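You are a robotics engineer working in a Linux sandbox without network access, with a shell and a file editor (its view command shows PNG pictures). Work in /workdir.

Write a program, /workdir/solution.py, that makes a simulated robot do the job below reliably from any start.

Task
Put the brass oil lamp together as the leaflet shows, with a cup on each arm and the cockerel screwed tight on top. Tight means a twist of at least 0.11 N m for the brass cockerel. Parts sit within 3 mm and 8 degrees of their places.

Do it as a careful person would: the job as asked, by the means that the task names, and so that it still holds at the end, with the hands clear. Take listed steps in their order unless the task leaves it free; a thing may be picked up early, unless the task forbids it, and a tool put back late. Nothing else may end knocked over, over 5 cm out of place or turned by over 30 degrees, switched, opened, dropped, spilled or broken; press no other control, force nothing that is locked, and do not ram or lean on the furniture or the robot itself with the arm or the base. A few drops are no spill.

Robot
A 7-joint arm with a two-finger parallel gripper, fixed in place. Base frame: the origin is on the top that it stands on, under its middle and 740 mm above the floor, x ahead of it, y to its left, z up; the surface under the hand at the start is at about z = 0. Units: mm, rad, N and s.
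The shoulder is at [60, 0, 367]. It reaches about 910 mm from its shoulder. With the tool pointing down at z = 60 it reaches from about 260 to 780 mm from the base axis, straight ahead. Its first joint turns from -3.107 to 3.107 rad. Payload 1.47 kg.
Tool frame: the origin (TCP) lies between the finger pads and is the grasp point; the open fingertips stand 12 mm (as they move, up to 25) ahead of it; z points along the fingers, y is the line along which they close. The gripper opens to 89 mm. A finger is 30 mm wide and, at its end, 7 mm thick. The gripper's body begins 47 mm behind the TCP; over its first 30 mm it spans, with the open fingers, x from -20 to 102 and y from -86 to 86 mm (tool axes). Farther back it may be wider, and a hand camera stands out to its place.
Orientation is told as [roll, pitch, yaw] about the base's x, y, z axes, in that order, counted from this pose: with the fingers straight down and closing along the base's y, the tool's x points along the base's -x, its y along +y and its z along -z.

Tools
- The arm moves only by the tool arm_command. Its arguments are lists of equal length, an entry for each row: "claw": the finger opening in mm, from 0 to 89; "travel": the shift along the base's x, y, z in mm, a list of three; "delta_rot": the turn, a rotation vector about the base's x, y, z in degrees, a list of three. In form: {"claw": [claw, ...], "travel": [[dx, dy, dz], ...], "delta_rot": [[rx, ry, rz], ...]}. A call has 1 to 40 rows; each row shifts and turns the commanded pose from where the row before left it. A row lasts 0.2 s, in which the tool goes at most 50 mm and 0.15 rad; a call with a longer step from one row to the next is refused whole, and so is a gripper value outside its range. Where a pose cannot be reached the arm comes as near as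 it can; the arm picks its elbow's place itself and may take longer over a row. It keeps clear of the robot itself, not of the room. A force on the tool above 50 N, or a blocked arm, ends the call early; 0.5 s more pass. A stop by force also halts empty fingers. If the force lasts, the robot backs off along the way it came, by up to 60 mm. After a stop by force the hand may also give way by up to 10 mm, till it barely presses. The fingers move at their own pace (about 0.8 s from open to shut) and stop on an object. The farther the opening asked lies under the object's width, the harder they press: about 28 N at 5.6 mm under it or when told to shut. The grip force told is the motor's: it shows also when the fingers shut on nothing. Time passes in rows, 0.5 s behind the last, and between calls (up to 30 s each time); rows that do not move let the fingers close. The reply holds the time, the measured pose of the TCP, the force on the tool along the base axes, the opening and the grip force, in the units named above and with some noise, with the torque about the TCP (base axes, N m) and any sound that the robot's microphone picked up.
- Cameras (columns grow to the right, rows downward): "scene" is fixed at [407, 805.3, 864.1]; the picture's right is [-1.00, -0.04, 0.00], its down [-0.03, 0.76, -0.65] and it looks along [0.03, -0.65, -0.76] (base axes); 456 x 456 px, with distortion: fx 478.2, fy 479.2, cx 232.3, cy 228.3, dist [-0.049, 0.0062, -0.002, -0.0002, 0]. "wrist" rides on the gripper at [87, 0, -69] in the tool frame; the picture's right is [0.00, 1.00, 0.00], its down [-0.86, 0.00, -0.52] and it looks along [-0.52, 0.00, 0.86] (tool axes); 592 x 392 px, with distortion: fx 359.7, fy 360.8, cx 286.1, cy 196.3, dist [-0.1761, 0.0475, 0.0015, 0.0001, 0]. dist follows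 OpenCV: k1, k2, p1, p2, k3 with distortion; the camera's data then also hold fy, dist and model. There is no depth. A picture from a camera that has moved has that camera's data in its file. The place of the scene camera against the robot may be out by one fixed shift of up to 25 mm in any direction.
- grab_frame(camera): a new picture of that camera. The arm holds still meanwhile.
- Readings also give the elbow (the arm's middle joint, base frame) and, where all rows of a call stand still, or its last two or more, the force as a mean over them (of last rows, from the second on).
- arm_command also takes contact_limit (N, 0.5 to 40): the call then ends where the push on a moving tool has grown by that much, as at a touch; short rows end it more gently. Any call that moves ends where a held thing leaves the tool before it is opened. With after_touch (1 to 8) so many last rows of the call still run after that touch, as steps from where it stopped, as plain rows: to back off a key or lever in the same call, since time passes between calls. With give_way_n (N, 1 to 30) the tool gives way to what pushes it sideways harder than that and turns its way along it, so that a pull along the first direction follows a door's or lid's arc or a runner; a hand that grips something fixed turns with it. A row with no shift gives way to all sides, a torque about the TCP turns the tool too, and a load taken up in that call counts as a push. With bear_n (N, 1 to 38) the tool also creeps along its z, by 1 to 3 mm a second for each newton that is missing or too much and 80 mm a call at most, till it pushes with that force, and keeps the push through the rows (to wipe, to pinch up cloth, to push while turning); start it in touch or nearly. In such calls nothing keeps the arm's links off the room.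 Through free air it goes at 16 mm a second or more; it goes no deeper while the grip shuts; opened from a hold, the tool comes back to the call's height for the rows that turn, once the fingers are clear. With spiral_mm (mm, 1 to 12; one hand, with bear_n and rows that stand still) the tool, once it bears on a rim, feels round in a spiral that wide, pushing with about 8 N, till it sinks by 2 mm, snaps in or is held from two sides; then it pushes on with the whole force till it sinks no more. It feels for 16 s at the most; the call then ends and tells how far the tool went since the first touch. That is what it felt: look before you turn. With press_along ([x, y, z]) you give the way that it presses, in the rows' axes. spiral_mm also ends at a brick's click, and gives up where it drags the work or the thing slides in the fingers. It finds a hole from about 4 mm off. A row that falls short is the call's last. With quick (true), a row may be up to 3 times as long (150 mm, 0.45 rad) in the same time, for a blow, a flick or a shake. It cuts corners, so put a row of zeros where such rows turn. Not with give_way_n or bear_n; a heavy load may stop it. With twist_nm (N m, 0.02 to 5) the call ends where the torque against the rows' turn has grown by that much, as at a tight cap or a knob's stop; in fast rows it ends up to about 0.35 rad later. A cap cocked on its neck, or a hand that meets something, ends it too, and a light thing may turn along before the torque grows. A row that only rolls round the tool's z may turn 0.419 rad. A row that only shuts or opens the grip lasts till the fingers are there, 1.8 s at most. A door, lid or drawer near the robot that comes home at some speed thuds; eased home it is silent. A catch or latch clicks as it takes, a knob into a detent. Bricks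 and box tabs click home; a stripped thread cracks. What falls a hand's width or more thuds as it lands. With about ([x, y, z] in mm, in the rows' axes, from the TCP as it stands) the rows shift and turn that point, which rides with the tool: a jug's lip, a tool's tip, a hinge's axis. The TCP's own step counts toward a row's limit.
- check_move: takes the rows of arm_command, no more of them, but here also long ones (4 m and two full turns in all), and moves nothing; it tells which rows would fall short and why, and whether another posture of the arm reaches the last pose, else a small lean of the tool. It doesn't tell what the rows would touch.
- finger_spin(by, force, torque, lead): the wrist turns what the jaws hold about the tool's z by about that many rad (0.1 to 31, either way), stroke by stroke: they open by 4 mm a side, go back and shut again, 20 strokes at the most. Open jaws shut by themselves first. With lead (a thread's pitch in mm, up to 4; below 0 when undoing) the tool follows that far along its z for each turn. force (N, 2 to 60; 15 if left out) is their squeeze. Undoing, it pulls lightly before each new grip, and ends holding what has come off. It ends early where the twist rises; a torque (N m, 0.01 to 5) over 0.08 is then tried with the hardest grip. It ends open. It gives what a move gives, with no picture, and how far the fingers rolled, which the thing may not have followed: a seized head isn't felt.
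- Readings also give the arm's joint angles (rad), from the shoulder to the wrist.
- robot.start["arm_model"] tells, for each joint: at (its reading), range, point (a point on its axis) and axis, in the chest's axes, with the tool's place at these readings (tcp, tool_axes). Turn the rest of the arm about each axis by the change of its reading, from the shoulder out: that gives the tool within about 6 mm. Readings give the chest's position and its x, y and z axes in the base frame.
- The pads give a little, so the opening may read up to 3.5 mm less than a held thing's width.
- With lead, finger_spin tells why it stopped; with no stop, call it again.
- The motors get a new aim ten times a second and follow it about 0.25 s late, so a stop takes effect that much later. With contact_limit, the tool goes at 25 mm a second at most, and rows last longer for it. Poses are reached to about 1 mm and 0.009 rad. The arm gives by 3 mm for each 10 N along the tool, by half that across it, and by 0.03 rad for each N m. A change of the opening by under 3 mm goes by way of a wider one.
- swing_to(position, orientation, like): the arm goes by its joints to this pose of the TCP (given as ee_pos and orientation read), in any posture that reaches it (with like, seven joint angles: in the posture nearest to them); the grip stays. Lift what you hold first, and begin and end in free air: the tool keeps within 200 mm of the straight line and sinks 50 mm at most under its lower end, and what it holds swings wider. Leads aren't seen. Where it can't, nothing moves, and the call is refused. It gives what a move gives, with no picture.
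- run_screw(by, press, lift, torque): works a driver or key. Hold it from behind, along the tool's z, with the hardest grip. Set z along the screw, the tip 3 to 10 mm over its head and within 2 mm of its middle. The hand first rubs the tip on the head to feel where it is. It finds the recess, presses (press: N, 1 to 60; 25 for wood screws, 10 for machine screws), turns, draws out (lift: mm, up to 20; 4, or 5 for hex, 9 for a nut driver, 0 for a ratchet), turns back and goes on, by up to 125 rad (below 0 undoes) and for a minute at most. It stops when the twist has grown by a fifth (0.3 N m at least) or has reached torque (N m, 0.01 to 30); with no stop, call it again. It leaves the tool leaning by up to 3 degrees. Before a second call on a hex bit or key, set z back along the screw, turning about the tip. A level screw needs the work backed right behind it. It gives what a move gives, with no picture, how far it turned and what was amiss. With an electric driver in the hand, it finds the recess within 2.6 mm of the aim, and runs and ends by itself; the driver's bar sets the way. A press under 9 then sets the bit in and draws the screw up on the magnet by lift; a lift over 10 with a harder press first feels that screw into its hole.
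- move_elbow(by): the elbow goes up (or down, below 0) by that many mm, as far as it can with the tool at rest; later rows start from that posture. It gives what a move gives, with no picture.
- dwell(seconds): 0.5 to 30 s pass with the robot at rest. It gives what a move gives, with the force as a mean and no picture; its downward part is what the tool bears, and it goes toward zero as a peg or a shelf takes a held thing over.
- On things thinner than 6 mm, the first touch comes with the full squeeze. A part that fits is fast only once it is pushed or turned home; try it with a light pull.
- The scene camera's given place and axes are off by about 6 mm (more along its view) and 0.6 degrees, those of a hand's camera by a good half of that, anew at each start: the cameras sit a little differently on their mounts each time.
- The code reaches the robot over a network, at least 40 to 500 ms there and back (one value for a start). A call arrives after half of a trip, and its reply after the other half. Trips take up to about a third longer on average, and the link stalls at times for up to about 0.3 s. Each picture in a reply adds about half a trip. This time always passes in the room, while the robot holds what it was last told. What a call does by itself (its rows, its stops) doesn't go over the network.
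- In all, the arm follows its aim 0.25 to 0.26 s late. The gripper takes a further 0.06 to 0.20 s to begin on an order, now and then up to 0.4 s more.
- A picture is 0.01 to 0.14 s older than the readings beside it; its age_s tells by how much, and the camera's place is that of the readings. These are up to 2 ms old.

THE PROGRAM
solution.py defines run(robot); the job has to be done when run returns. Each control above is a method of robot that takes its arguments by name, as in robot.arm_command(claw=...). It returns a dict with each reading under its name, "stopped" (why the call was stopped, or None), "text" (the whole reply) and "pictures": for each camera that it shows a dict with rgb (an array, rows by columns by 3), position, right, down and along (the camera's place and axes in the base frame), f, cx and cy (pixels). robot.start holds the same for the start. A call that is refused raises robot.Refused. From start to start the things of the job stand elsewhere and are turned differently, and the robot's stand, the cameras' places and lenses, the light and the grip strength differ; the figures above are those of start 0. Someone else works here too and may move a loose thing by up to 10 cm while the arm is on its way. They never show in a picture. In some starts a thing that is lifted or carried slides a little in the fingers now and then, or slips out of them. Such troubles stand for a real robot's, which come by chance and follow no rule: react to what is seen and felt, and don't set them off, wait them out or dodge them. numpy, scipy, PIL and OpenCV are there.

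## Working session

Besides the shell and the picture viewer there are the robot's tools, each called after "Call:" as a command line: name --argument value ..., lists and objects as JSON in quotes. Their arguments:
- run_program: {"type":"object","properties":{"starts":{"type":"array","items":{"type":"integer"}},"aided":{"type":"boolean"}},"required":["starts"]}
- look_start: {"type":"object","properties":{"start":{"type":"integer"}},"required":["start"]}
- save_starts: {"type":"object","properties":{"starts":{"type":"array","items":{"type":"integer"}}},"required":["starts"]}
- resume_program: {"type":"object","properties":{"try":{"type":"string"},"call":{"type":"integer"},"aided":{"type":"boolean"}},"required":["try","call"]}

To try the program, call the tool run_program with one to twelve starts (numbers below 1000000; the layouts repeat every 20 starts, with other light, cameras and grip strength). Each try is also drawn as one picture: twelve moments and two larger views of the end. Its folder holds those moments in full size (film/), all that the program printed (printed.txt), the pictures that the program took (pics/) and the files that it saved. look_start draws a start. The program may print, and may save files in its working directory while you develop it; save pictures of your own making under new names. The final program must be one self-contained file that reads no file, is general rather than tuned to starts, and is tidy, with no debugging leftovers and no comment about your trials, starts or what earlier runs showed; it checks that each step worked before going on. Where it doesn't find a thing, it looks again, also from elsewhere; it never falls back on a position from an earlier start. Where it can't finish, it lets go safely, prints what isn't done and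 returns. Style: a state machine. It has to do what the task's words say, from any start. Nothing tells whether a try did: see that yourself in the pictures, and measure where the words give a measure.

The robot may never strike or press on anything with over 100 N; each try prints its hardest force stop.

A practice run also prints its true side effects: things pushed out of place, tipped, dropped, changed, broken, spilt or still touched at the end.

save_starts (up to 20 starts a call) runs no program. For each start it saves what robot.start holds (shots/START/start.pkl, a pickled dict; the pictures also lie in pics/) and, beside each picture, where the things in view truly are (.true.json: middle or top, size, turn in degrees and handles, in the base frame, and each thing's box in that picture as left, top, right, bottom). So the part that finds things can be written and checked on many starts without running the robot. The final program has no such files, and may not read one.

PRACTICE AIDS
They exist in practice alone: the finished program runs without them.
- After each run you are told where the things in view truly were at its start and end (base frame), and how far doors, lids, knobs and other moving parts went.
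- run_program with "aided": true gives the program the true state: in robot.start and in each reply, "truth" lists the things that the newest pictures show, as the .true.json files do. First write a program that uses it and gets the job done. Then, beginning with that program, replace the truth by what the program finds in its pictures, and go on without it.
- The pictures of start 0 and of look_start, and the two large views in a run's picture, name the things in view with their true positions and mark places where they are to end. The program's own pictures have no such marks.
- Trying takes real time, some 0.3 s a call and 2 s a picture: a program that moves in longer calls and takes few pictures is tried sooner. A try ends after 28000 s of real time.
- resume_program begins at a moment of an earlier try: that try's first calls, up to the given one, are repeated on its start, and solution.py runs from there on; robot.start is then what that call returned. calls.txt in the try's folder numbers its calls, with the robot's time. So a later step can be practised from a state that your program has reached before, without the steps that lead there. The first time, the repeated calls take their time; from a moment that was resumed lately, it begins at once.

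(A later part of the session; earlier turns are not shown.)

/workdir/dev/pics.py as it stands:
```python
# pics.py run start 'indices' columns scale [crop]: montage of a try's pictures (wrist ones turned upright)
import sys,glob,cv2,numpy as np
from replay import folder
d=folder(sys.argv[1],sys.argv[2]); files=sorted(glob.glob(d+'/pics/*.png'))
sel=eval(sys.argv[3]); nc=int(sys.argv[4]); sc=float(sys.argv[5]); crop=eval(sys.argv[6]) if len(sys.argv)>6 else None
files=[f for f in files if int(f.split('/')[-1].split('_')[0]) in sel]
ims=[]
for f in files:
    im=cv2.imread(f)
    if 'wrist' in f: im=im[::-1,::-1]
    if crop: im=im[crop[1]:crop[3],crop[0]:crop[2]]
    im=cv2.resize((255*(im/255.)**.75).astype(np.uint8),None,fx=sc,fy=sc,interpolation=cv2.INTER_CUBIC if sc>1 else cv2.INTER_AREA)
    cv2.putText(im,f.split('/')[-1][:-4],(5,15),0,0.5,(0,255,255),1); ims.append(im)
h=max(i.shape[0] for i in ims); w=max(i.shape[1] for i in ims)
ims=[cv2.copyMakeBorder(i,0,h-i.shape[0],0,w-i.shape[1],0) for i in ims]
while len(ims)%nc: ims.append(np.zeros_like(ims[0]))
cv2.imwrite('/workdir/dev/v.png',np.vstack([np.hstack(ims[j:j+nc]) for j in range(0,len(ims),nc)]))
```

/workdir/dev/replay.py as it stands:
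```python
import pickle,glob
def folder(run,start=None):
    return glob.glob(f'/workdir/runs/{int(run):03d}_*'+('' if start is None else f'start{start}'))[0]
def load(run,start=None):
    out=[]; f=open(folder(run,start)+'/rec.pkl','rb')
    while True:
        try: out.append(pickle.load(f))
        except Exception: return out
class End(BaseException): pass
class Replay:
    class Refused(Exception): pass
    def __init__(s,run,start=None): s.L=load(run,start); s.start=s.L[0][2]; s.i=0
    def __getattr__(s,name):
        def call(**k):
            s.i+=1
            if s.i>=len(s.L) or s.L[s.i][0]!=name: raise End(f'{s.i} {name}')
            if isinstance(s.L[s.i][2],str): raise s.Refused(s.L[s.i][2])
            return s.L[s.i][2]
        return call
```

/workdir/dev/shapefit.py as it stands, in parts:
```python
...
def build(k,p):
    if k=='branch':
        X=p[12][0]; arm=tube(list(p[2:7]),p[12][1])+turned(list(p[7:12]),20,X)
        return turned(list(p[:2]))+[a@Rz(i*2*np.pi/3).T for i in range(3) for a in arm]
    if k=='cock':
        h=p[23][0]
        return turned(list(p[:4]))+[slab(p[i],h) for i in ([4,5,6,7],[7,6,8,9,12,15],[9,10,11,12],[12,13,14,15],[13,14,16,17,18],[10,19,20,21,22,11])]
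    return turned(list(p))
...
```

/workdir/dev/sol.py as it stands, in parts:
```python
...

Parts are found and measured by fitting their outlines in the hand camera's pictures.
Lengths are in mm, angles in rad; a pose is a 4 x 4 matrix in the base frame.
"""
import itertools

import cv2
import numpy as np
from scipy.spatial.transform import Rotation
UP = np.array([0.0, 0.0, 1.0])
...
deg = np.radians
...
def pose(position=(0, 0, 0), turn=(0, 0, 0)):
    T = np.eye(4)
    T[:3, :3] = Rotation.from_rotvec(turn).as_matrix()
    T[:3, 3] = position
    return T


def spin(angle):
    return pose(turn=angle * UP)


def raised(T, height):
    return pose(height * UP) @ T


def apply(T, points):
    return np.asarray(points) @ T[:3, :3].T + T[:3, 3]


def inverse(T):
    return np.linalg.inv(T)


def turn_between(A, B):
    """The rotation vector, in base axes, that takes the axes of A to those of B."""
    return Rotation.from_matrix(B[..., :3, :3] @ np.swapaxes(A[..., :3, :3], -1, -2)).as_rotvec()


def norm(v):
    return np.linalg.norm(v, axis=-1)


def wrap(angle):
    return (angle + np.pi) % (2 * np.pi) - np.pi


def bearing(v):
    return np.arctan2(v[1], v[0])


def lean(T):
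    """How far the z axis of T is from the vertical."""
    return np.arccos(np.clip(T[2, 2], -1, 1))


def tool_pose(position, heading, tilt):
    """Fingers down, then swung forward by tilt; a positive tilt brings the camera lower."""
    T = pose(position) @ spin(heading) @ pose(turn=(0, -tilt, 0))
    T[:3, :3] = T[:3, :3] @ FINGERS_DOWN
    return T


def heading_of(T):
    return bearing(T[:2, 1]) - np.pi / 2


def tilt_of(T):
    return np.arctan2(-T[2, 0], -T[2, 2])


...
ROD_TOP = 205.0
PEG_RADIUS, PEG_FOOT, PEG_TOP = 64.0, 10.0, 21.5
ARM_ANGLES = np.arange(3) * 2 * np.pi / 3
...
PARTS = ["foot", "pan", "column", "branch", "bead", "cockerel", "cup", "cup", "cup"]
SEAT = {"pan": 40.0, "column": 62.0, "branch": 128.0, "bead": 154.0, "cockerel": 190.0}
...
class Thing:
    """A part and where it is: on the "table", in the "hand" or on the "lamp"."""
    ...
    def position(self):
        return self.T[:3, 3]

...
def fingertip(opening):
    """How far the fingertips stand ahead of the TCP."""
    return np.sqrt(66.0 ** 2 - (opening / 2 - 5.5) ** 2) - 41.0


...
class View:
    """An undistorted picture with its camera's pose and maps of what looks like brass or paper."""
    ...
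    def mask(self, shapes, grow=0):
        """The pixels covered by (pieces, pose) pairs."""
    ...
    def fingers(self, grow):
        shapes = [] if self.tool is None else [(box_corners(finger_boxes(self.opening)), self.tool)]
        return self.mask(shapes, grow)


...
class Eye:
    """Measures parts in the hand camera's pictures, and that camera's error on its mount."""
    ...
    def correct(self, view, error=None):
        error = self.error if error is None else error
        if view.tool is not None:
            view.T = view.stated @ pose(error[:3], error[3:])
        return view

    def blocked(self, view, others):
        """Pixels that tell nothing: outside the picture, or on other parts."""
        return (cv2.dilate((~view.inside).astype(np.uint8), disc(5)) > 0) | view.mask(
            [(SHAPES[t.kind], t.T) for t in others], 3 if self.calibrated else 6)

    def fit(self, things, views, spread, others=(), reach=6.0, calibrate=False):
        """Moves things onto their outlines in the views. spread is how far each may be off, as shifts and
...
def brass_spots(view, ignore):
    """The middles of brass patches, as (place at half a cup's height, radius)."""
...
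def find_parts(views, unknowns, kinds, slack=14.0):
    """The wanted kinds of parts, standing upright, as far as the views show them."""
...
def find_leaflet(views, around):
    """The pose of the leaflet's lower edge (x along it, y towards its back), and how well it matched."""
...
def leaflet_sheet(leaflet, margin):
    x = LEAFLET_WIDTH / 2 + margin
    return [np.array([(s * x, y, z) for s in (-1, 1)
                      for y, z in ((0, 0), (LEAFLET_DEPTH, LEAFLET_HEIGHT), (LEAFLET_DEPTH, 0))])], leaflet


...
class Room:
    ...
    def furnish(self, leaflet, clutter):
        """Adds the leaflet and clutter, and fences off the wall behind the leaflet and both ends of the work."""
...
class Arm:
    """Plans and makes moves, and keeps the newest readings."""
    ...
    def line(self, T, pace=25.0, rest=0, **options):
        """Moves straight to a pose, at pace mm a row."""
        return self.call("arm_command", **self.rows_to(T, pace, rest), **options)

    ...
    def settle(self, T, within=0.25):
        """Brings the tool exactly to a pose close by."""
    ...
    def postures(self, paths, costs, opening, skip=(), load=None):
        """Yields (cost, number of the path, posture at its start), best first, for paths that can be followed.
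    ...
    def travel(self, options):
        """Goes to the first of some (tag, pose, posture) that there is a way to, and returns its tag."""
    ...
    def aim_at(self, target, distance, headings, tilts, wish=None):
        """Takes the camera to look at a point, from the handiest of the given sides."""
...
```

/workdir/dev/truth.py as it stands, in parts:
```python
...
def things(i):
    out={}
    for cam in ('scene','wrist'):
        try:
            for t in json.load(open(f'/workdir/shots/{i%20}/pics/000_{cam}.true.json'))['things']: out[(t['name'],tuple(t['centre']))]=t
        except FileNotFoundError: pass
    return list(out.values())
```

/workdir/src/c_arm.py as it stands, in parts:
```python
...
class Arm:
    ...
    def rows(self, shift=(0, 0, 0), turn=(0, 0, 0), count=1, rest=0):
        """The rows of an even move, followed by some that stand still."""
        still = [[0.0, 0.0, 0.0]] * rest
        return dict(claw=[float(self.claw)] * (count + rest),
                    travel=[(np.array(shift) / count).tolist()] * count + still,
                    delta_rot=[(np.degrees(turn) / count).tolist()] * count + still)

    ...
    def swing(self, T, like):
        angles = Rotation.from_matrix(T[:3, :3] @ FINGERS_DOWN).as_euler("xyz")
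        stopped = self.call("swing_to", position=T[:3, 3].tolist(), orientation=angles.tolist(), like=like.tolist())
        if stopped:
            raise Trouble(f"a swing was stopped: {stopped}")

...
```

```bash
cd /workdir && cat > dev/build.sh <<'EOF'
#!/bin/bash
# build.sh [final]: joins src/*.py into solution.py; dev builds keep the "#dbg" lines and record every call in rec.pkl
cd /workdir; cat src/[a-z]_*.py > dev/sol.py
if [ "$1" = final ]; then grep -v '#dbg' dev/sol.py > solution.py; else cat dev/sol.py dev/recorder.py > solution.py; fi
python3 -c "import ast;ast.parse(open('/workdir/solution.py').read())"
EOF
cat > dev/recorder.py <<'EOF'


class _Rec:
    def __init__(self, robot):
        import pickle
        self._r, self.start, self.Refused = robot, robot.start, robot.Refused
        self._f, self._p, self.n = open("rec.pkl", "wb"), pickle, 0
        pickle.dump(("start", {}, dict(robot.start)), self._f)

    def __getattr__(self, name):
        def call(**k):
            self.n += 1
            try:
                out = getattr(self._r, name)(**k)
            except self.Refused as e:
                self._p.dump((name, k, str(e)), self._f); self._f.flush()
                raise
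            self._p.dump((name, k, dict(out)), self._f); self._f.flush()
            return out
        return call


def dbg(*a):
    print(f"[{_robot.n}]", *a, file=_log, flush=True)


def checkpoint(job, state):
    import pickle
    keep = dict(state=state.name, n=_robot.n, things=[(t.kind, t.T, t.where) for t in job.things],
                part=None if job.part not in job.things else job.things.index(job.part),
                error=job.eye.error, calibrated=job.eye.calibrated, leaflet=job.room.leaflet, fixed=job.room.fixed, fence=job.room.fence,
                claw=job.arm.claw, grip=job.arm.load[1] if job.arm.load else None,
                start={k: v for k, v in _robot.start.items()} if not _robot.n else None,
                extra={k: v for k, v in vars(job).items() if k in ("bias", "home", "centre", "squeeze")})
    pickle.dump(keep, _marks); _marks.flush()


RESUME = None


def run(robot):
    global _robot, _log, _marks
    np.set_printoptions(precision=2, suppress=True, linewidth=200)
    _log, _marks = open("log.txt", "w"), open("marks.pkl", "wb")
    _robot = _Rec(robot)
    if RESUME is None:
        return Job(_robot).run()
    import pickle, base64
    first, k = pickle.loads(base64.b64decode(RESUME))
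    now = dict(robot.start)
    first["pictures"]["wrist"]["rgb"] = np.zeros((392, 592, 3), np.uint8)
    _robot.start = first
    job = Job(_robot)
    job.arm.reading = now
    if "ee_pos" not in now:
        job.arm.call("dwell", seconds=0.5)
    for kind, T, where in k["things"]:
        job.things.append(Thing(kind, T)); job.things[-1].where = where
    job.part = None if k["part"] is None else job.things[k["part"]]
    job.eye.error, job.eye.calibrated = k["error"], k["calibrated"]
    job.room.leaflet, job.room.fixed, job.room.fence = k["leaflet"], k["fixed"], k["fence"]
    job.arm.claw = k["claw"]
    job.arm.load = None if k["grip"] is None else (job.part, k["grip"])
    vars(job).update(k["extra"])
    job.run(State[k["state"]])
EOF
cat > dev/resume.py <<'EOF'
# resume.py run start n: builds solution.py so that it takes up the state machine at the mark made after call n
import sys,pickle,base64,subprocess
from replay import folder
d=folder(sys.argv[1],sys.argv[2]); f=open(d+'/marks.pkl','rb'); M=[]
while True:
    try: M.append(pickle.load(f))
    except EOFError: break
if len(sys.argv)<4: print([(m['n'],m['state']) for m in M]); sys.exit()
k=[m for m in M if m['n']==int(sys.argv[3])][int(sys.argv[4]) if len(sys.argv)>4 else 0]
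first=pickle.load(open(f'/workdir/dev/first_{sys.argv[2]}.pkl','rb')) if M[0]['start'] is None else M[0]['start']
if 'rgb' in first['pictures']['wrist'] and M[0]['start'] is not None: pass
first=dict(first); first['pictures']={'wrist':{a:b for a,b in first['pictures']['wrist'].items() if a!='rgb'}}; k['start']=None
subprocess.run('/workdir/dev/build.sh')
s=open('/workdir/solution.py').read().replace('RESUME = None','RESUME = '+repr(base64.b64encode(pickle.dumps((first,k)))))
open('/workdir/solution.py','w').write(s); print(k['state'])
EOF
cat > src/d_job.py <<'EOF'
# ---------------------------------------------------------------- the job

ON_TABLE = np.array([10.0, 10.0, 0.2, 0.002, 0.002, 0.2])
ON_LAMP = np.array([1.0, 1.0, 2.0, 0.01, 0.01, 0.1])
IN_HAND = np.array([4.0, 0.3, 4.0, 0.01, 0.15, 0.02])
ALL_ROUND = deg(np.arange(0, 360, 15))

# A hold: the tool's tilt, and the point of the pads' end (tool x) that lies on the part's axis at a height.
# Parts that go far down the rod are held aslant, so that the rod passes the hand.
Hold = namedtuple("Hold", "tilt x height headings")
HOLDS = {
    "pan": [[Hold(deg(t), 10, 10, ALL_ROUND)] for t in (40, 38)],
    "column": [[Hold(deg(t), 8, 48, ALL_ROUND)] for t in (40, 37)],
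    "branch": [[Hold(deg(35), 16.2, 11.3, ARM_ANGLES)], [Hold(deg(-35), -16.2, 11.3, ARM_ANGLES + np.pi)],
               [Hold(deg(35), 5.2, 17, ARM_ANGLES + np.pi)], [Hold(deg(-35), -5.2, 17, ARM_ANGLES)]],
    "bead": [[Hold(deg(t), t / 5, 7, ALL_ROUND)] for t in (15, 0, 30, -15, -30, -45)],
    "cockerel": [[Hold(0.0, 0, 3, deg([0, 180]))]],
    "cup": [[Hold(deg(t), t / 5, 20, ALL_ROUND)] for t in (15, 0, 30, -15, -30, 40, -45, -55)],
}
HOLDS = {kind: [h[0] for h in holds] for kind, holds in HOLDS.items()}
WIDTH = {"pan": 26.0, "column": 28.0, "branch": 27.4, "bead": 33.8, "cockerel": 29.6, "cup": 46.0}
SLACK = 20.0

State = Enum("State", "SURVEY CALIBRATE CHOOSE MEASURE PICK CARRY LOWER SCREW RELEASE VERIFY FINISH")


def grip_of(kind, hold):
    """The pose of a part in the tool frame."""
    T = tool_pose((0, 0, 0), 0.0, hold.tilt)
    T[:3, 3] = hold.height * UP - apply(T, (hold.x, 0, fingertip(WIDTH[kind])))
    return inverse(T) @ spin(hold.headings[0])


class Job:
    def __init__(self, robot):
        self.robot = robot
        self.arm, self.eye = Arm(robot), Eye()
        self.room = self.arm.room
        self.things = self.room.things
        self.part = None
        self.views = []

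    def run(self, state=State.SURVEY):
        while state is not State.FINISH:
            checkpoint(self, state)  #dbg
            dbg(state.name, self.part.kind if self.part else "", self.arm.reading["clock"])  #dbg
            state = getattr(self, state.name.lower())()

    @property
    def foot(self):
        return next(t for t in self.things if t.kind == "foot")

    def look(self):
        return self.eye.correct(self.arm.picture())

    def look_round(self, target, distance, tilts, count=2):
        """Pictures of a point from sides that lie across each other."""
        used, views = [], []
        for _ in range(count):
            self.arm.aim_at(target, distance, ALL_ROUND, deg(tilts), lambda h: sum(3 * np.cos(h - u) ** 2 for u in used))
            used.append(heading_of(self.arm.T))
            views.append(self.look())
        return views

    def unknown(self, view, known=()):
        hidden = self.eye.blocked(view, known) | view.fingers(14)
        if self.room.leaflet is not None:
            hidden |= view.mask([leaflet_sheet(self.room.leaflet, 5)])
        return hidden

    def work_centre(self):
        """The middle of the brass on the table, as the first pictures show it."""
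        places = []
        for name, picture in self.robot.start["pictures"].items():
            view = View(picture)
            plain = (view.brass < 0.2).astype(np.float32)
            wood = cv2.blur(view.red * plain, (31, 31)) > 0.15 * cv2.blur(plain, (31, 31))
            places += [p for p, _ in brass_spots(view, ~wood)]
        centre = np.median(places, 0) if len(places) > 2 else self.arm.T[:3, 3]
        return np.r_[centre[:2] * np.clip(norm(centre[:2]), 380, 520) / norm(centre[:2]), 0]

    def survey(self):
        arm = self.arm
        centre = self.work_centre()
        arm.line(raised(arm.T, 420 - arm.T[2, 3]), pace=40)
        views = []
        for turn in deg(np.arange(30, 360, 60)):
            T = tool_pose(centre + 430 * UP, bearing(centre - arm.chain.shoulder) + turn, deg(-5))
            arm.travel((None, T, q) for _, _, q in arm.postures([(T, T)], [0], arm.opening))
            views.append(self.look())
        leaflet, match = find_leaflet(views, centre)
        self.room.leaflet = leaflet
        self.things[:] = find_parts(views, [self.unknown(v) for v in views], PARTS)
        self.eye.fit(self.things, views, ON_TABLE, calibrate=True)
        self.room.furnish(leaflet, np.zeros((0, 3)))
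        self.views = views
        return State.CALIBRATE

    def calibrate(self):
        used = []
        for height, distance, tilts in ((60, 290, (20, 10, 0)), (110, 270, (35, 25, 10)), (50, 270, (-5, 5, 15)),
                                        (120, 260, (30, 20, 10))):
            self.arm.aim_at(self.foot.position + height * UP, distance, ALL_ROUND, deg(tilts),
                            lambda h: sum(2.5 * max(0, 1 - abs(wrap(h - u)) / 1.7) for u in used))
            used.append(heading_of(self.arm.T))
            self.views.append(self.look())
        for reach in (5, 2):
            self.eye.fit(self.things, self.views, ON_TABLE, reach=reach, calibrate=True)
            self.eye.calibrated = True
            for thing in self.things:
                thing.T = stood(thing.T)
        dbg(self.eye.error * [1, 1, 1, 57, 57, 57], "; ".join(f"{t.kind} {t.position[:2]}" for t in self.things))  #dbg
        return State.CHOOSE

    def choose(self):
        waiting = [t for kind in PARTS[1:] for t in self.things if t.kind == kind and t.where == "table"]
        self.part = waiting[0] if waiting else None
        return State.MEASURE if waiting else State.FINISH

    def measure(self):
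        part = self.part
        self.views = self.look_round(part.middle, 170 + 1.5 * part.radius, (5, -10, 20, -25))
        result = self.eye.fit([part], self.views, ON_TABLE, self.things)
        dbg(result, part.position)  #dbg
        part.T = stood(part.T)
        return State.PICK

    def seats(self, kind):
        """The places on the lamp where a part of this kind can go."""
        if kind != "cup":
            return [self.foot.position + SEAT[kind] * UP]
        branch = next(t for t in self.things if t.kind == "branch")
        pegs = [apply(branch.T @ spin(a), (PEG_RADIUS, 0, PEG_FOOT)) for a in ARM_ANGLES]
        return [p for p in pegs if all(norm(t.position - p) > 25 for t in self.things if t.where == "lamp")]

    def depth(self, kind):
        """How far a part goes down its rod or peg."""
        return PEG_TOP - PEG_FOOT if kind == "cup" else ROD_TOP - SEAT[kind]

    def placings(self, part, grip):
        """Yields (seat, tool pose over it, posture) for the ways to put a part so held on the lamp."""
        seats = [pose(seat) @ spin(a) for seat in self.seats(part.kind) for a in ALL_ROUND]
        paths = [(raised(end, self.depth(part.kind) + 35), end) for S in seats for end in [S @ inverse(grip)]]
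        skip = [t for t in self.things if t is part or t.kind == "branch" and part.kind == "cup"]
        for _, k, q in self.arm.postures(paths, np.zeros(len(paths)), WIDTH[part.kind] + SLACK, skip, (part, grip)):
            yield seats[k], paths[k][0], q

    def pickings(self, part):
        """Yields ((hold, tool pose at the part), tool pose over it, posture) for the ways to take a part."""
        for hold in HOLDS[part.kind]:
            grip = grip_of(part.kind, hold)
            if next(self.placings(part, grip), None):
                ends = [part.T @ spin(a - hold.headings[0]) @ inverse(grip) for a in hold.headings]
                paths = [(raised(end, part.height + 35 - hold.height), end) for end in ends]
                found = self.arm.postures(paths, np.zeros(len(paths)), WIDTH[part.kind] + SLACK, [part])
                for _, k, q in itertools.islice(found, 3):
                    yield (grip, ends[k]), paths[k][0], q

    def pick(self):
        arm, part = self.arm, self.part
        grip, end = arm.travel(self.pickings(part))
        hover = arm.T
        part.T = end @ grip
        self.views.append(self.look())
        result = self.eye.fit([part], self.views, ON_TABLE, self.things, reach=3)
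        dbg(result, part.position, "tilt", np.degrees(tilt_of(end)), "heading", np.degrees(heading_of(end)))  #dbg
        part.T = stood(part.T)
        end = part.T @ inverse(grip)
        arm.grip(WIDTH[part.kind] + SLACK)
        stopped = arm.line(end, pace=5, rest=2, contact_limit=5)
        dbg(stopped, arm.T[:3, 3] - end[:3, 3])  #dbg
        arm.settle(end, within=0.5)
        arm.grip(0)
        dbg("width", arm.opening, arm.reading["grip_force"], arm.reading["ft_force"])  #dbg
        grip = inverse(arm.T) @ part.T
        grip[1, 3] = 0.0
        part.where, arm.load = "hand", (part, grip)
        self.in_hand()
        arm.line(hover, pace=12, rest=3)
        dbg("lifted", arm.opening, arm.reading["ft_force"])  #dbg
        self.in_hand()
        return State.CARRY

    def in_hand(self):
        part, grip = self.arm.load
        view = self.look()
        part.T = view.tool @ grip
        result = self.eye.fit([part], [view], IN_HAND, self.things)
        change = inverse(view.tool @ grip) @ part.T
        dbg("in hand", result, change[:3, 3], Rotation.from_matrix(change[:3, :3]).as_rotvec(degrees=True))  #dbg
        return view

    def carry(self):
        self.seat = self.arm.travel(self.placings(*self.arm.load))
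        dbg("over", self.seat[:3, 3], self.arm.opening, np.degrees(heading_of(self.arm.T)))  #dbg
        self.in_hand()
        return State.LOWER

    def lower(self):
        arm, (part, grip) = self.arm, self.arm.load
        end, depth = self.seat @ inverse(grip), self.depth(part.kind)
        arm.line(raised(end, depth + 5), pace=10)
        arm.settle(raised(end, depth + 5))
        dbg("at tip", arm.T[:3, 3] - end[:3, 3], arm.reading["ft_force"])  #dbg
        self.look()
        height = depth - 7
        while True:
            stopped = arm.line(raised(end, height), pace=2 if height == depth - 7 or height < 0 else 5, rest=2, contact_limit=3)
            dbg(stopped, arm.T[:3, 3] - end[:3, 3], arm.reading["ft_force"], arm.reading["ft_torque"])  #dbg
            if stopped or height < 0:
                break
            height = max(height - 30, 5) if height > 5 else -4
        self.look()
        if part.kind == "cockerel":
            return State.SCREW
        if arm.T[2, 3] - end[2, 3] > 4:
            return State.FINISH
        return State.RELEASE

    def screw(self):
        return State.FINISH

    def release(self):
        arm, (part, grip) = self.arm, self.arm.load
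        part.T, part.where, arm.load = self.seat, "lamp", None
        arm.grip(WIDTH[part.kind] + SLACK)
        stopped = arm.line(raised(arm.T, self.depth(part.kind) + 50), pace=10)
        arm.grip(89)
        return State.VERIFY

    def verify(self):
        lamp = [self.foot] + [t for t in self.things if t.where == "lamp"]
        self.views = self.look_round(self.foot.position + 120 * UP, 260, (30, 20, 10))
        before = self.foot.position.copy()
        result = self.eye.fit([self.foot], self.views, ON_TABLE, self.things, reach=4)
        dbg("foot", result, self.foot.position, self.foot.position - before)  #dbg
        self.foot.T = stood(self.foot.T)
        for thing in lamp[1:]:
            thing.T = pose(self.foot.position - before) @ thing.T
        result = self.eye.fit([self.part], self.views, ON_LAMP, self.things, reach=4)
        dbg("part", result, self.part.position - self.foot.position, np.degrees(lean(self.part.T)))  #dbg
        return State.CHOOSE


def run(robot):
    Job(robot).run()
EOF
python3 - <<'EOF'
p='/workdir/src/a_shapes.py'; s=open(p).read()
s=s.replace("import itertools\n","import itertools\nfrom collections import namedtuple\nfrom enum import Enum\n")
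s=s.replace('''def tool_pose(''','''def stood(T):
    """The nearest pose that is upright on the table."""
    return pose(T[:3, 3] * [1, 1, 0]) @ spin(bearing(T[:2, 0]))


def tool_pose(''',1)
open(p,'w').write(s)
EOF
dev/build.sh
```

```text
(no output)
```

Call:
run_program --starts '[3]'

```text
start 3: the program ran to its end; ended at 98 s after 49 calls; force stops 0; side effects: lamp pan is still touched; picture: runs/006_start3/film.png
truly, at the start (base frame, mm): lamp foot middle [301.0, -336.0, 102.0], turned -170.0 degrees; drip pan middle [298.0, -143.0, 11.0], turned -135.0 degrees; tall column middle [109.0, -268.0, 33.0], turned -176.0 degrees; three-armed branch middle [330.0, -628.0, 13.0], turned 166.0 degrees; oil cup middle [232.0, -481.0, 17.0], turned 1.0 degrees; oil cup middle [111.0, -148.0, 17.0], turned 79.0 degrees; oil cup middle [215.0, -2.0, 17.0], turned 164.0 degrees; round bead middle [177.0, -556.0, 18.0], turned 158.0 degrees; brass cockerel middle [154.0, -658.0, 34.0], turned -126.0 degrees
truly, at the end (base frame, mm): lamp foot middle [301.0, -336.0, 102.0], turned -170.0 degrees; drip pan middle [301.0, -335.0, 184.0], turned -90.0 degrees; tall column middle [109.0, -268.0, 33.0], turned -176.0 degrees; three-armed branch middle [330.0, -628.0, 13.0], turned 166.0 degrees; oil cup middle [232.0, -481.0, 17.0], turned 1.0 degrees; oil cup middle [111.0, -148.0, 17.0], turned 79.0 degrees; oil cup middle [215.0, -2.0, 17.0], turned 164.0 degrees; round bead middle [177.0, -556.0, 18.0], turned 158.0 degrees; brass cockerel middle [154.0, -658.0, 34.0], turned -126.0 degrees; leaflet middle [532.0, -329.0, 133.0], turned -90.0 degrees
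```

```bash
cd /workdir/dev && cat ../runs/006_start3/log.txt; ls ../runs/006_start3/pics | grep png | tr '\n' ' '; python3 pics.py 6 3 'range(32,99)' 3 0.9
```

```text
[0] SURVEY  0.0
[13] CALIBRATE  16.8
[24] [ 0.57  0.44  4.46 -0.38 -0.05 -0.45] foot [ 300.65 -335.57]; pan [ 297.54 -144.79]; bead [ 177.22 -555.29]; column [ 109.76 -267.78]; cup [ 232.44 -479.75]; cup [ 111.61 -147.45]; cockerel [ 153.06 -658.9 ]; cup [215.04  -2.3 ]; branch [ 334.08 -611.81]
[24] CHOOSE  53.4
[24] MEASURE pan 53.4
[28] (array([0.67]), array([633.])) [ 298.28 -143.51    0.16]
[28] PICK pan 66.9
[30] (array([0.69]), array([1040.])) [ 297.88 -143.11    0.  ] tilt 39.99999999999999 heading -228.34931081100757
[32] None [ 0.72 -0.79 -0.75]
[34] width 26.2 27.9 [0.2, 0.1, -1.1]
[35] in hand (array([0.36]), array([565.])) [ 2.59  0.14 -0.85] [-0.75 -0.03  0.27]
[36] lifted 26.2 [0.4, -0.2, -2.7]
[37] in hand (array([0.51]), array([555.])) [ 1.77 -0.15 -1.3 ] [-0.84 -0.81  0.08]
[37] CARRY pan 80.9
[39] over [ 300.65 -335.57   40.  ] 26.2 -180.1365379360892
[40] in hand (array([0.46]), array([586.])) [ 3.74 -0.2  -2.26] [ 0.07 -0.77 -0.44]
[40] LOWER pan 86.9
[45] at tip [ -0.09  -0.1  169.5 ] [-0.9, 0.3, -2.9]
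[47] None [ -0.59  -1.   158.4 ] [0.2, 1.3, -2.0] [0.01, -0.02, 0.01]
[48] stopped in row 8: the force on the tool changed by as much as was asked; the commanded pose now lies on the row's line, as far along as the tool got [  0.01   0.4  133.1 ] [0.2, -0.5, -3.1] [-0.01, -0.02, 0.0]
000_scene.png 000_wrist.png 003_wrist.png 006_wrist.png 008_wrist.png 011_wrist.png 013_wrist.png 015_wrist.png 019_wrist.png 024_wrist.png 027_wrist.png 030_wrist.png 033_wrist.png 035_wrist.png 038_wrist.png 044_wrist.png 047_wrist.png 051_wrist.png 058_wrist.png 061_wrist.png 
```

View /workdir/dev/v.png

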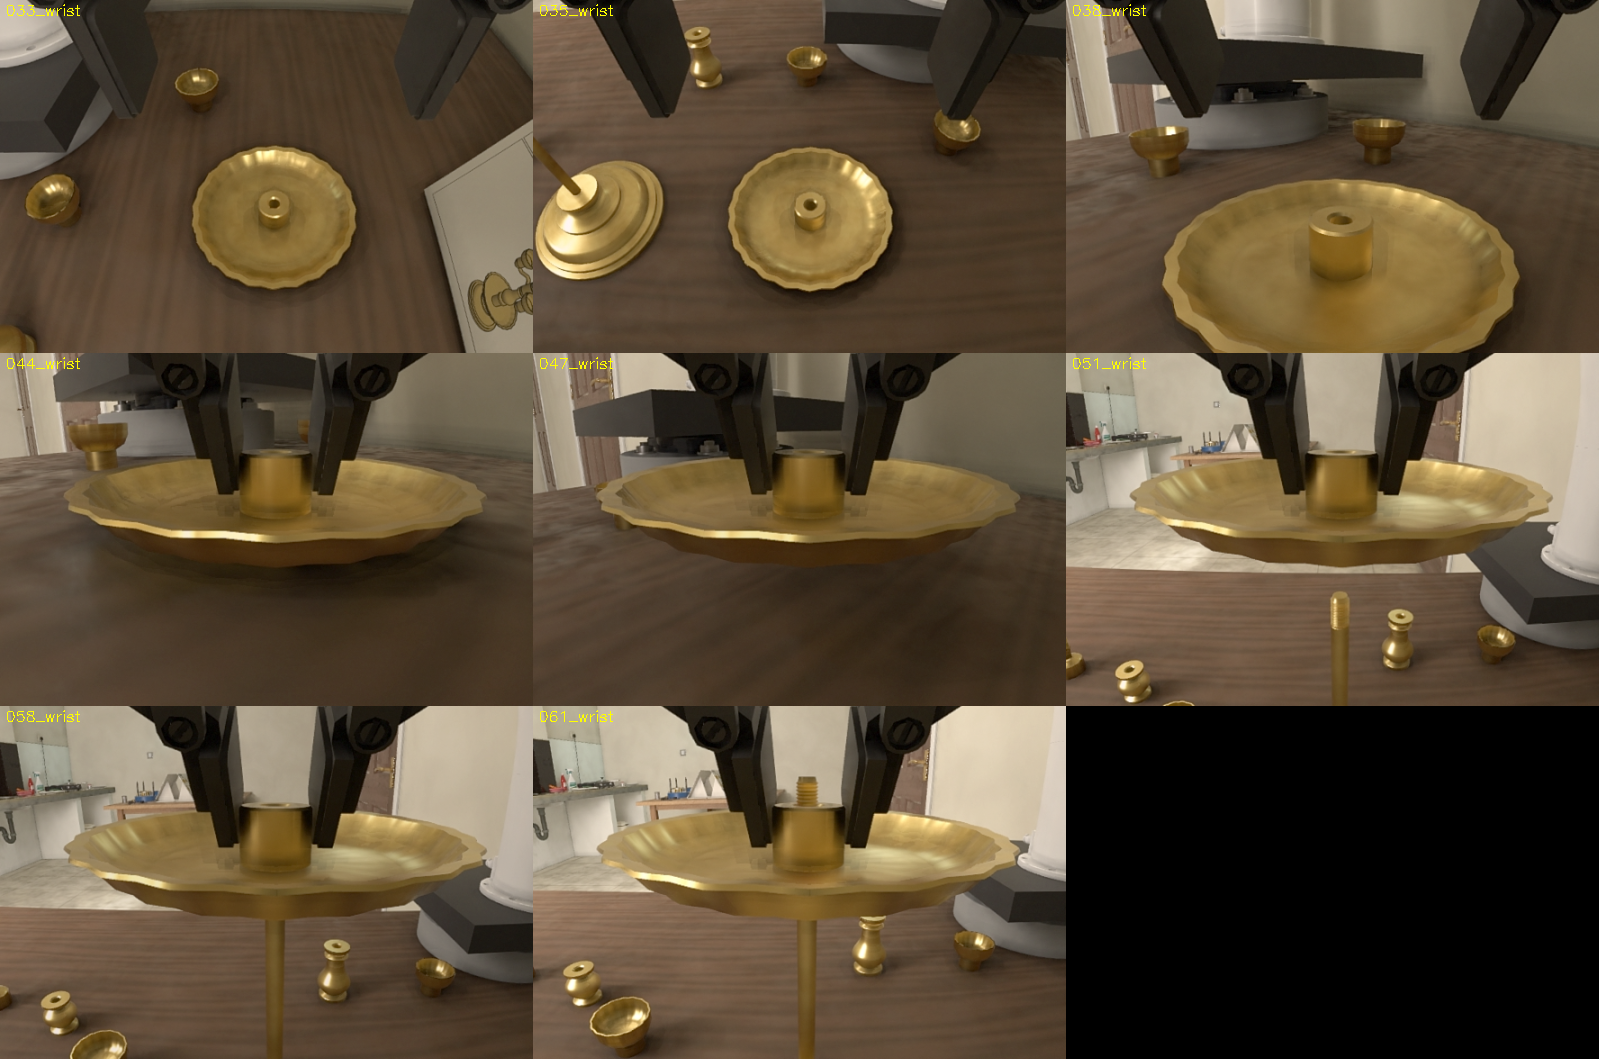

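```bash
cd /workdir && python3 - <<'EOF'
p='/workdir/src/d_job.py'; s=open(p).read()
a=s.index("        height = depth - 7\n"); b=s.index("    def release(self)")
s=s[:a]+'''        stalls = 0
        while stalls < 3:
            height = arm.T[2, 3] - end[2, 3]
            if height > depth - 4:
                aim, pace, limit = depth - 7, 2, 4
            elif height > 8:
                aim, pace, limit = max(height - 40, 5), 5, 7
            else:
                aim, pace, limit = -5, 1.5, 4
            stopped = arm.line(raised(end, aim), pace, rest=1, contact_limit=limit)
            dbg(stopped and stopped[:18], arm.T[:3, 3] - end[:3, 3], arm.reading["ft_force"], arm.reading["ft_torque"])  #dbg
            stalls += height - (arm.T[2, 3] - end[2, 3]) < 2
            if stopped and (arm.T[2, 3] - end[2, 3] < 2 or part.kind == "cockerel"):
                break
        self.look()
        if part.kind == "cockerel":
            return State.SCREW
        if arm.T[2, 3] - end[2, 3] > 4:
            return State.FINISH
        return State.RELEASE

    def screw(self):
        arm, (part, grip) = self.arm, self.arm.load
        end = self.seat @ inverse(grip)
        for stroke in range(30):
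            start = arm.T
            stopped = arm.call("arm_command", **arm.rows(turn=-np.pi * UP, count=16, rest=1), bear_n=5, twist_nm=0.16)
            turned = -turn_between(start, arm.T)[2] % (2 * np.pi)
            dbg(stopped, arm.T[:3, 3] - end[:3, 3], turned, arm.reading["ft_force"], arm.reading["ft_torque"], arm.q[6], arm.reading["clock"])  #dbg
            if stopped:
                dbg(arm.reading["text"])  #dbg
                break
            arm.grip(66)
            back = raised(end, arm.T[2, 3] - end[2, 3])
            self.look()
            arm.swing(back, arm.q - np.pi * np.eye(7)[6])
            arm.settle(back)
            arm.grip(0)
            dbg("regrip", arm.opening, arm.T[:3, 3] - end[:3, 3], arm.reading["ft_force"], arm.reading["ft_torque"])  #dbg
        arm.call("dwell", seconds=1)
        dbg(arm.reading["ft_force"], arm.reading["ft_torque"])  #dbg
        self.seat = arm.T @ grip
        return State.RELEASE

'''+s[b:]
s=s.replace('''            yield seats[k], paths[k][0], q
''','''            if part.kind != "cockerel" or -2.5 < q[6] < -0.7:
                yield seats[k], paths[k][0], q
''')
open(p,'w').write(s)
p='/workdir/dev/recorder.py'; s=open(p).read()
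s=s.replace('("bias", "home", "centre", "squeeze")','("seat", "home", "centre", "contour")')
open(p,'w').write(s)
EOF
dev/build.sh
```

```text
(no output)
```

Call:
run_program --starts '[3]'

```text
start 3: the program ran to its end; ended at 238 s after 130 calls; force stops 0; side effects: lamp foot is still touched; picture: runs/007_start3/film.png
truly, at the start (base frame, mm): lamp foot middle [301.0, -336.0, 102.0], turned -170.0 degrees; drip pan middle [298.0, -143.0, 11.0], turned -135.0 degrees; tall column middle [109.0, -268.0, 33.0], turned -176.0 degrees; three-armed branch middle [330.0, -628.0, 13.0], turned 166.0 degrees; oil cup middle [232.0, -481.0, 17.0], turned 1.0 degrees; oil cup middle [111.0, -148.0, 17.0], turned 79.0 degrees; oil cup middle [215.0, -2.0, 17.0], turned 164.0 degrees; round bead middle [177.0, -556.0, 18.0], turned 158.0 degrees; brass cockerel middle [154.0, -658.0, 34.0], turned -126.0 degrees
truly, at the end (base frame, mm): lamp foot middle [301.0, -336.0, 102.0], turned -170.0 degrees; drip pan middle [301.0, -336.0, 51.0], turned -97.0 degrees; tall column middle [301.0, -336.0, 95.0], turned -166.0 degrees; three-armed branch middle [254.0, -596.0, 13.0], turned -179.0 degrees; oil cup middle [232.0, -481.0, 17.0], turned 1.0 degrees; oil cup middle [111.0, -148.0, 17.0], turned 79.0 degrees; oil cup middle [215.0, -2.0, 17.0], turned 164.0 degrees; round bead middle [166.0, -555.0, 18.0], turned 180.0 degrees; brass cockerel middle [154.0, -658.0, 34.0], turned -126.0 degrees; leaflet middle [532.0, -329.0, 133.0], turned -90.0 degrees
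```

```bash
cd /workdir/dev && tail -n +6 ../runs/007_start3/log.txt | cut -c1-150; ls ../runs/007_start3/pics | grep png | tr -d 'a-z_.' | tr '\n' ' '; python3 pics.py 7 3 'range(62,199)' 4 0.68
```

```text
[28] (array([0.74]), array([622.])) [ 298.32 -143.41    0.19]
[28] PICK pan 75.6
[30] (array([0.7]), array([1034.])) [ 297.81 -143.23   -0.02] tilt 39.99999999999999 heading -215.34256836584612
[32] None [ 0.22 -0.31 -0.45]
[33] width 25.3 27.9 [0.0, 0.7, 0.5]
[34] in hand (array([0.38]), array([539.])) [ 3.29 -0.47 -0.91] [-0.65 -0.12  1.01]
[35] lifted 25.3 [0.0, -0.3, -3.3]
[36] in hand (array([0.54]), array([584.])) [ 4.42  0.06 -2.11] [-0.13 -1.01  0.18]
[36] CARRY pan 87.7
[38] over [ 300.58 -335.58   40.  ] 25.3 -180.32043544697385
[39] in hand (array([0.56]), array([573.])) [ 4.73  0.1  -2.29] [ 0.02 -1.03 -0.23]
[39] LOWER pan 93.4
[44] at tip [ -0.38  -0.74 169.7 ] [0.7, -0.4, -3.1]
[46] None [ -0.48  -0.04 157.7 ] [1.1, -0.5, -2.7] [0.02, -0.06, -0.02]
[47] None [  0.22   0.26 118.7 ] [-2.5, -2.1, 0.3] [-0.02, 0.03, 0.02]
[48] None [ 0.32  0.26 79.1 ] [-2.2, -1.0, -2.4] [-0.02, 0.02, 0.0]
[49] None [ 0.32  0.36 38.3 ] [-0.7, -1.1, -1.4] [-0.02, 0.0, 0.01]
[50] None [ 0.42 -0.14  6.4 ] [-2.4, -0.3, -2.5] [0.0, 0.06, -0.01]
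[51] stopped in row 3:  [ 0.32 -0.34  5.2 ] [-2.5, 1.4, -2.8] [0.02, 0.04, -0.03]
[52] stopped in row 5:  [ 0.52 -0.34  0.4 ] [-1.0, 0.2, -3.3] [0.02, -0.01, -0.01]
[53] RELEASE pan 115.0
[56] VERIFY pan 123.3
[60] foot (array([0.8]), array([335.])) [ 300.77 -335.41   -0.25] [ 0.19  0.17 -0.25]
[60] part (array([0.87]), array([290.])) [ 0.36 -0.16 39.44] 0.3172091913717278
[60] CHOOSE pan 129.4
[60] MEASURE column 129.4
[64] (array([0.89]), array([462.])) [ 109.44 -267.74   -0.04]
[64] PICK column 136.8
[66] (array([0.87]), array([797.])) [ 109.47 -267.56   -0.06] tilt 39.99999999999999 heading 8.592527489255126
[68] None [-0.19  0.88 -0.17]
[73] width 26.9 28.0 [0.1, 0.4, 0.1]
[74] in hand (array([0.87]), array([329.])) [ 1.14  0.52 -0.58] [-0.02 -0.13  0.06]
[75] lifted 26.9 [-0.2, -0.4, -2.8]
[76] in hand (array([0.85]), array([298.])) [ 1.2   0.46 -0.97] [ 0.02  1.66 -0.19]
[76] CARRY column 153.7
[78] over [ 300.77 -335.41   62.  ] 26.5 14.839606893888316
[79] in hand (array([0.83]), array([329.])) [-0.3  -0.44 -0.95] [-0.7   1.63  0.04]
[79] LOWER column 159.7
[84] at tip [ -0.53   0.41 148.9 ] [0.3, 0.6, -1.8]
[86] None [  0.67  -0.69 135.4 ] [-0.1, -0.4, -3.7] [0.02, 0.03, -0.07]
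[87] None [-0.03 -0.19 96.5 ] [0.6, 0.2, -2.6] [-0.01, -0.01, 0.02]
[88] None [-0.03  0.31 56.6 ] [3.0, -1.8, -1.9] [-0.02, 0.01, -0.03]
[89] None [-0.03  0.11 17.2 ] [3.3, -0.8, -1.6] [-0.02, -0.01, -0.01]
[90] None [0.07 0.01 6.  ] [2.9, -0.6, -3.0] [-0.03, 0.02, -0.01]
[91] stopped in row 3:  [-0.03 -0.09  4.1 ] [1.1, -0.3, -3.4] [-0.02, 0.0, 0.01]
[92] stopped in row 3:  [-0.03 -0.09  3.7 ] [2.6, -1.2, -3.0] [-0.03, 0.02, -0.03]
[93] stopped in row 5:  [0.07 0.01 0.6 ] [0.2, -0.2, -2.4] [-0.02, 0.02, 0.01]
[94] RELEASE column 182.3
[97] VERIFY column 190.8
[101] foot (array([0.78]), array([264.])) [ 300.58 -334.38   -0.29] [-0.19  1.03 -0.29]
[101] part (array([0.92]), array([130.])) [ 0.11 -0.55 61.82] 0.7309477969081062
[101] CHOOSE column 195.8
[101] MEASURE branch 195.8
[105] (array([0.75]), array([1045.])) [ 333.98 -612.09   -0.12]
[105] PICK branch 202.8
[107] (array([0.81]), array([1872.])) [ 334.39 -612.19   -0.28] tilt 35.0 heading 16.2966153047142
[109] None [-0.05 -1.19  0.55]
[112] width 0.0 22.5 [0.2, -0.8, -0.9]
[113] in hand (array([0.]), array([805.])) [ 8.58 -0.11 -4.25] [-0.05  1.23  0.07]
[114] lifted 0.0 [0.1, 0.3, 0.4]
[115] in hand (array([0.]), array([870.])) [-0. -0.  0.] [-0.  0.  0.]
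[115] CARRY branch 218.3
[117] over [ 300.58 -334.38  128.  ] 0.0 89.71646549001414
[118] in hand (array([0.03]), array([883.])) [-3.63 -0.1  13.06] [ -1.33 -13.55  -2.55]
[118] LOWER branch 224.1
[123] at tip [ 0.12 -0.08 81.8 ] [0.3, 0.0, 0.0]
[125] None [-0.98 -0.38 71.  ] [0.3, -0.3, 0.0] [0.01, 0.01, -0.03]
[126] stopped in row 4:  [-0.18  0.32 64.2 ] [0.0, -0.3, 0.8] [0.0, -0.02, -0.02]
[127] stopped in row 2:  [-0.18  0.32 64.2 ] [0.7, -0.3, 1.4] [-0.01, 0.02, -0.01]
[128] stopped in row 2:  [-0.18  0.42 64.2 ] [-0.5, 0.0, 0.2] [-0.02, -0.01, 0.04]
[129] stopped in row 2:  [-0.18  0.32 64.2 ] [0.3, -0.4, -0.7] [0.0, -0.01, -0.03]
000 000 003 006 008 011 013 016 019 024 027 030 033 035 038 043 045 049 056 066 072 075 077 080 082 091 094 097 104 114 120 123 125 127 130 136 139 142 148 155 
```

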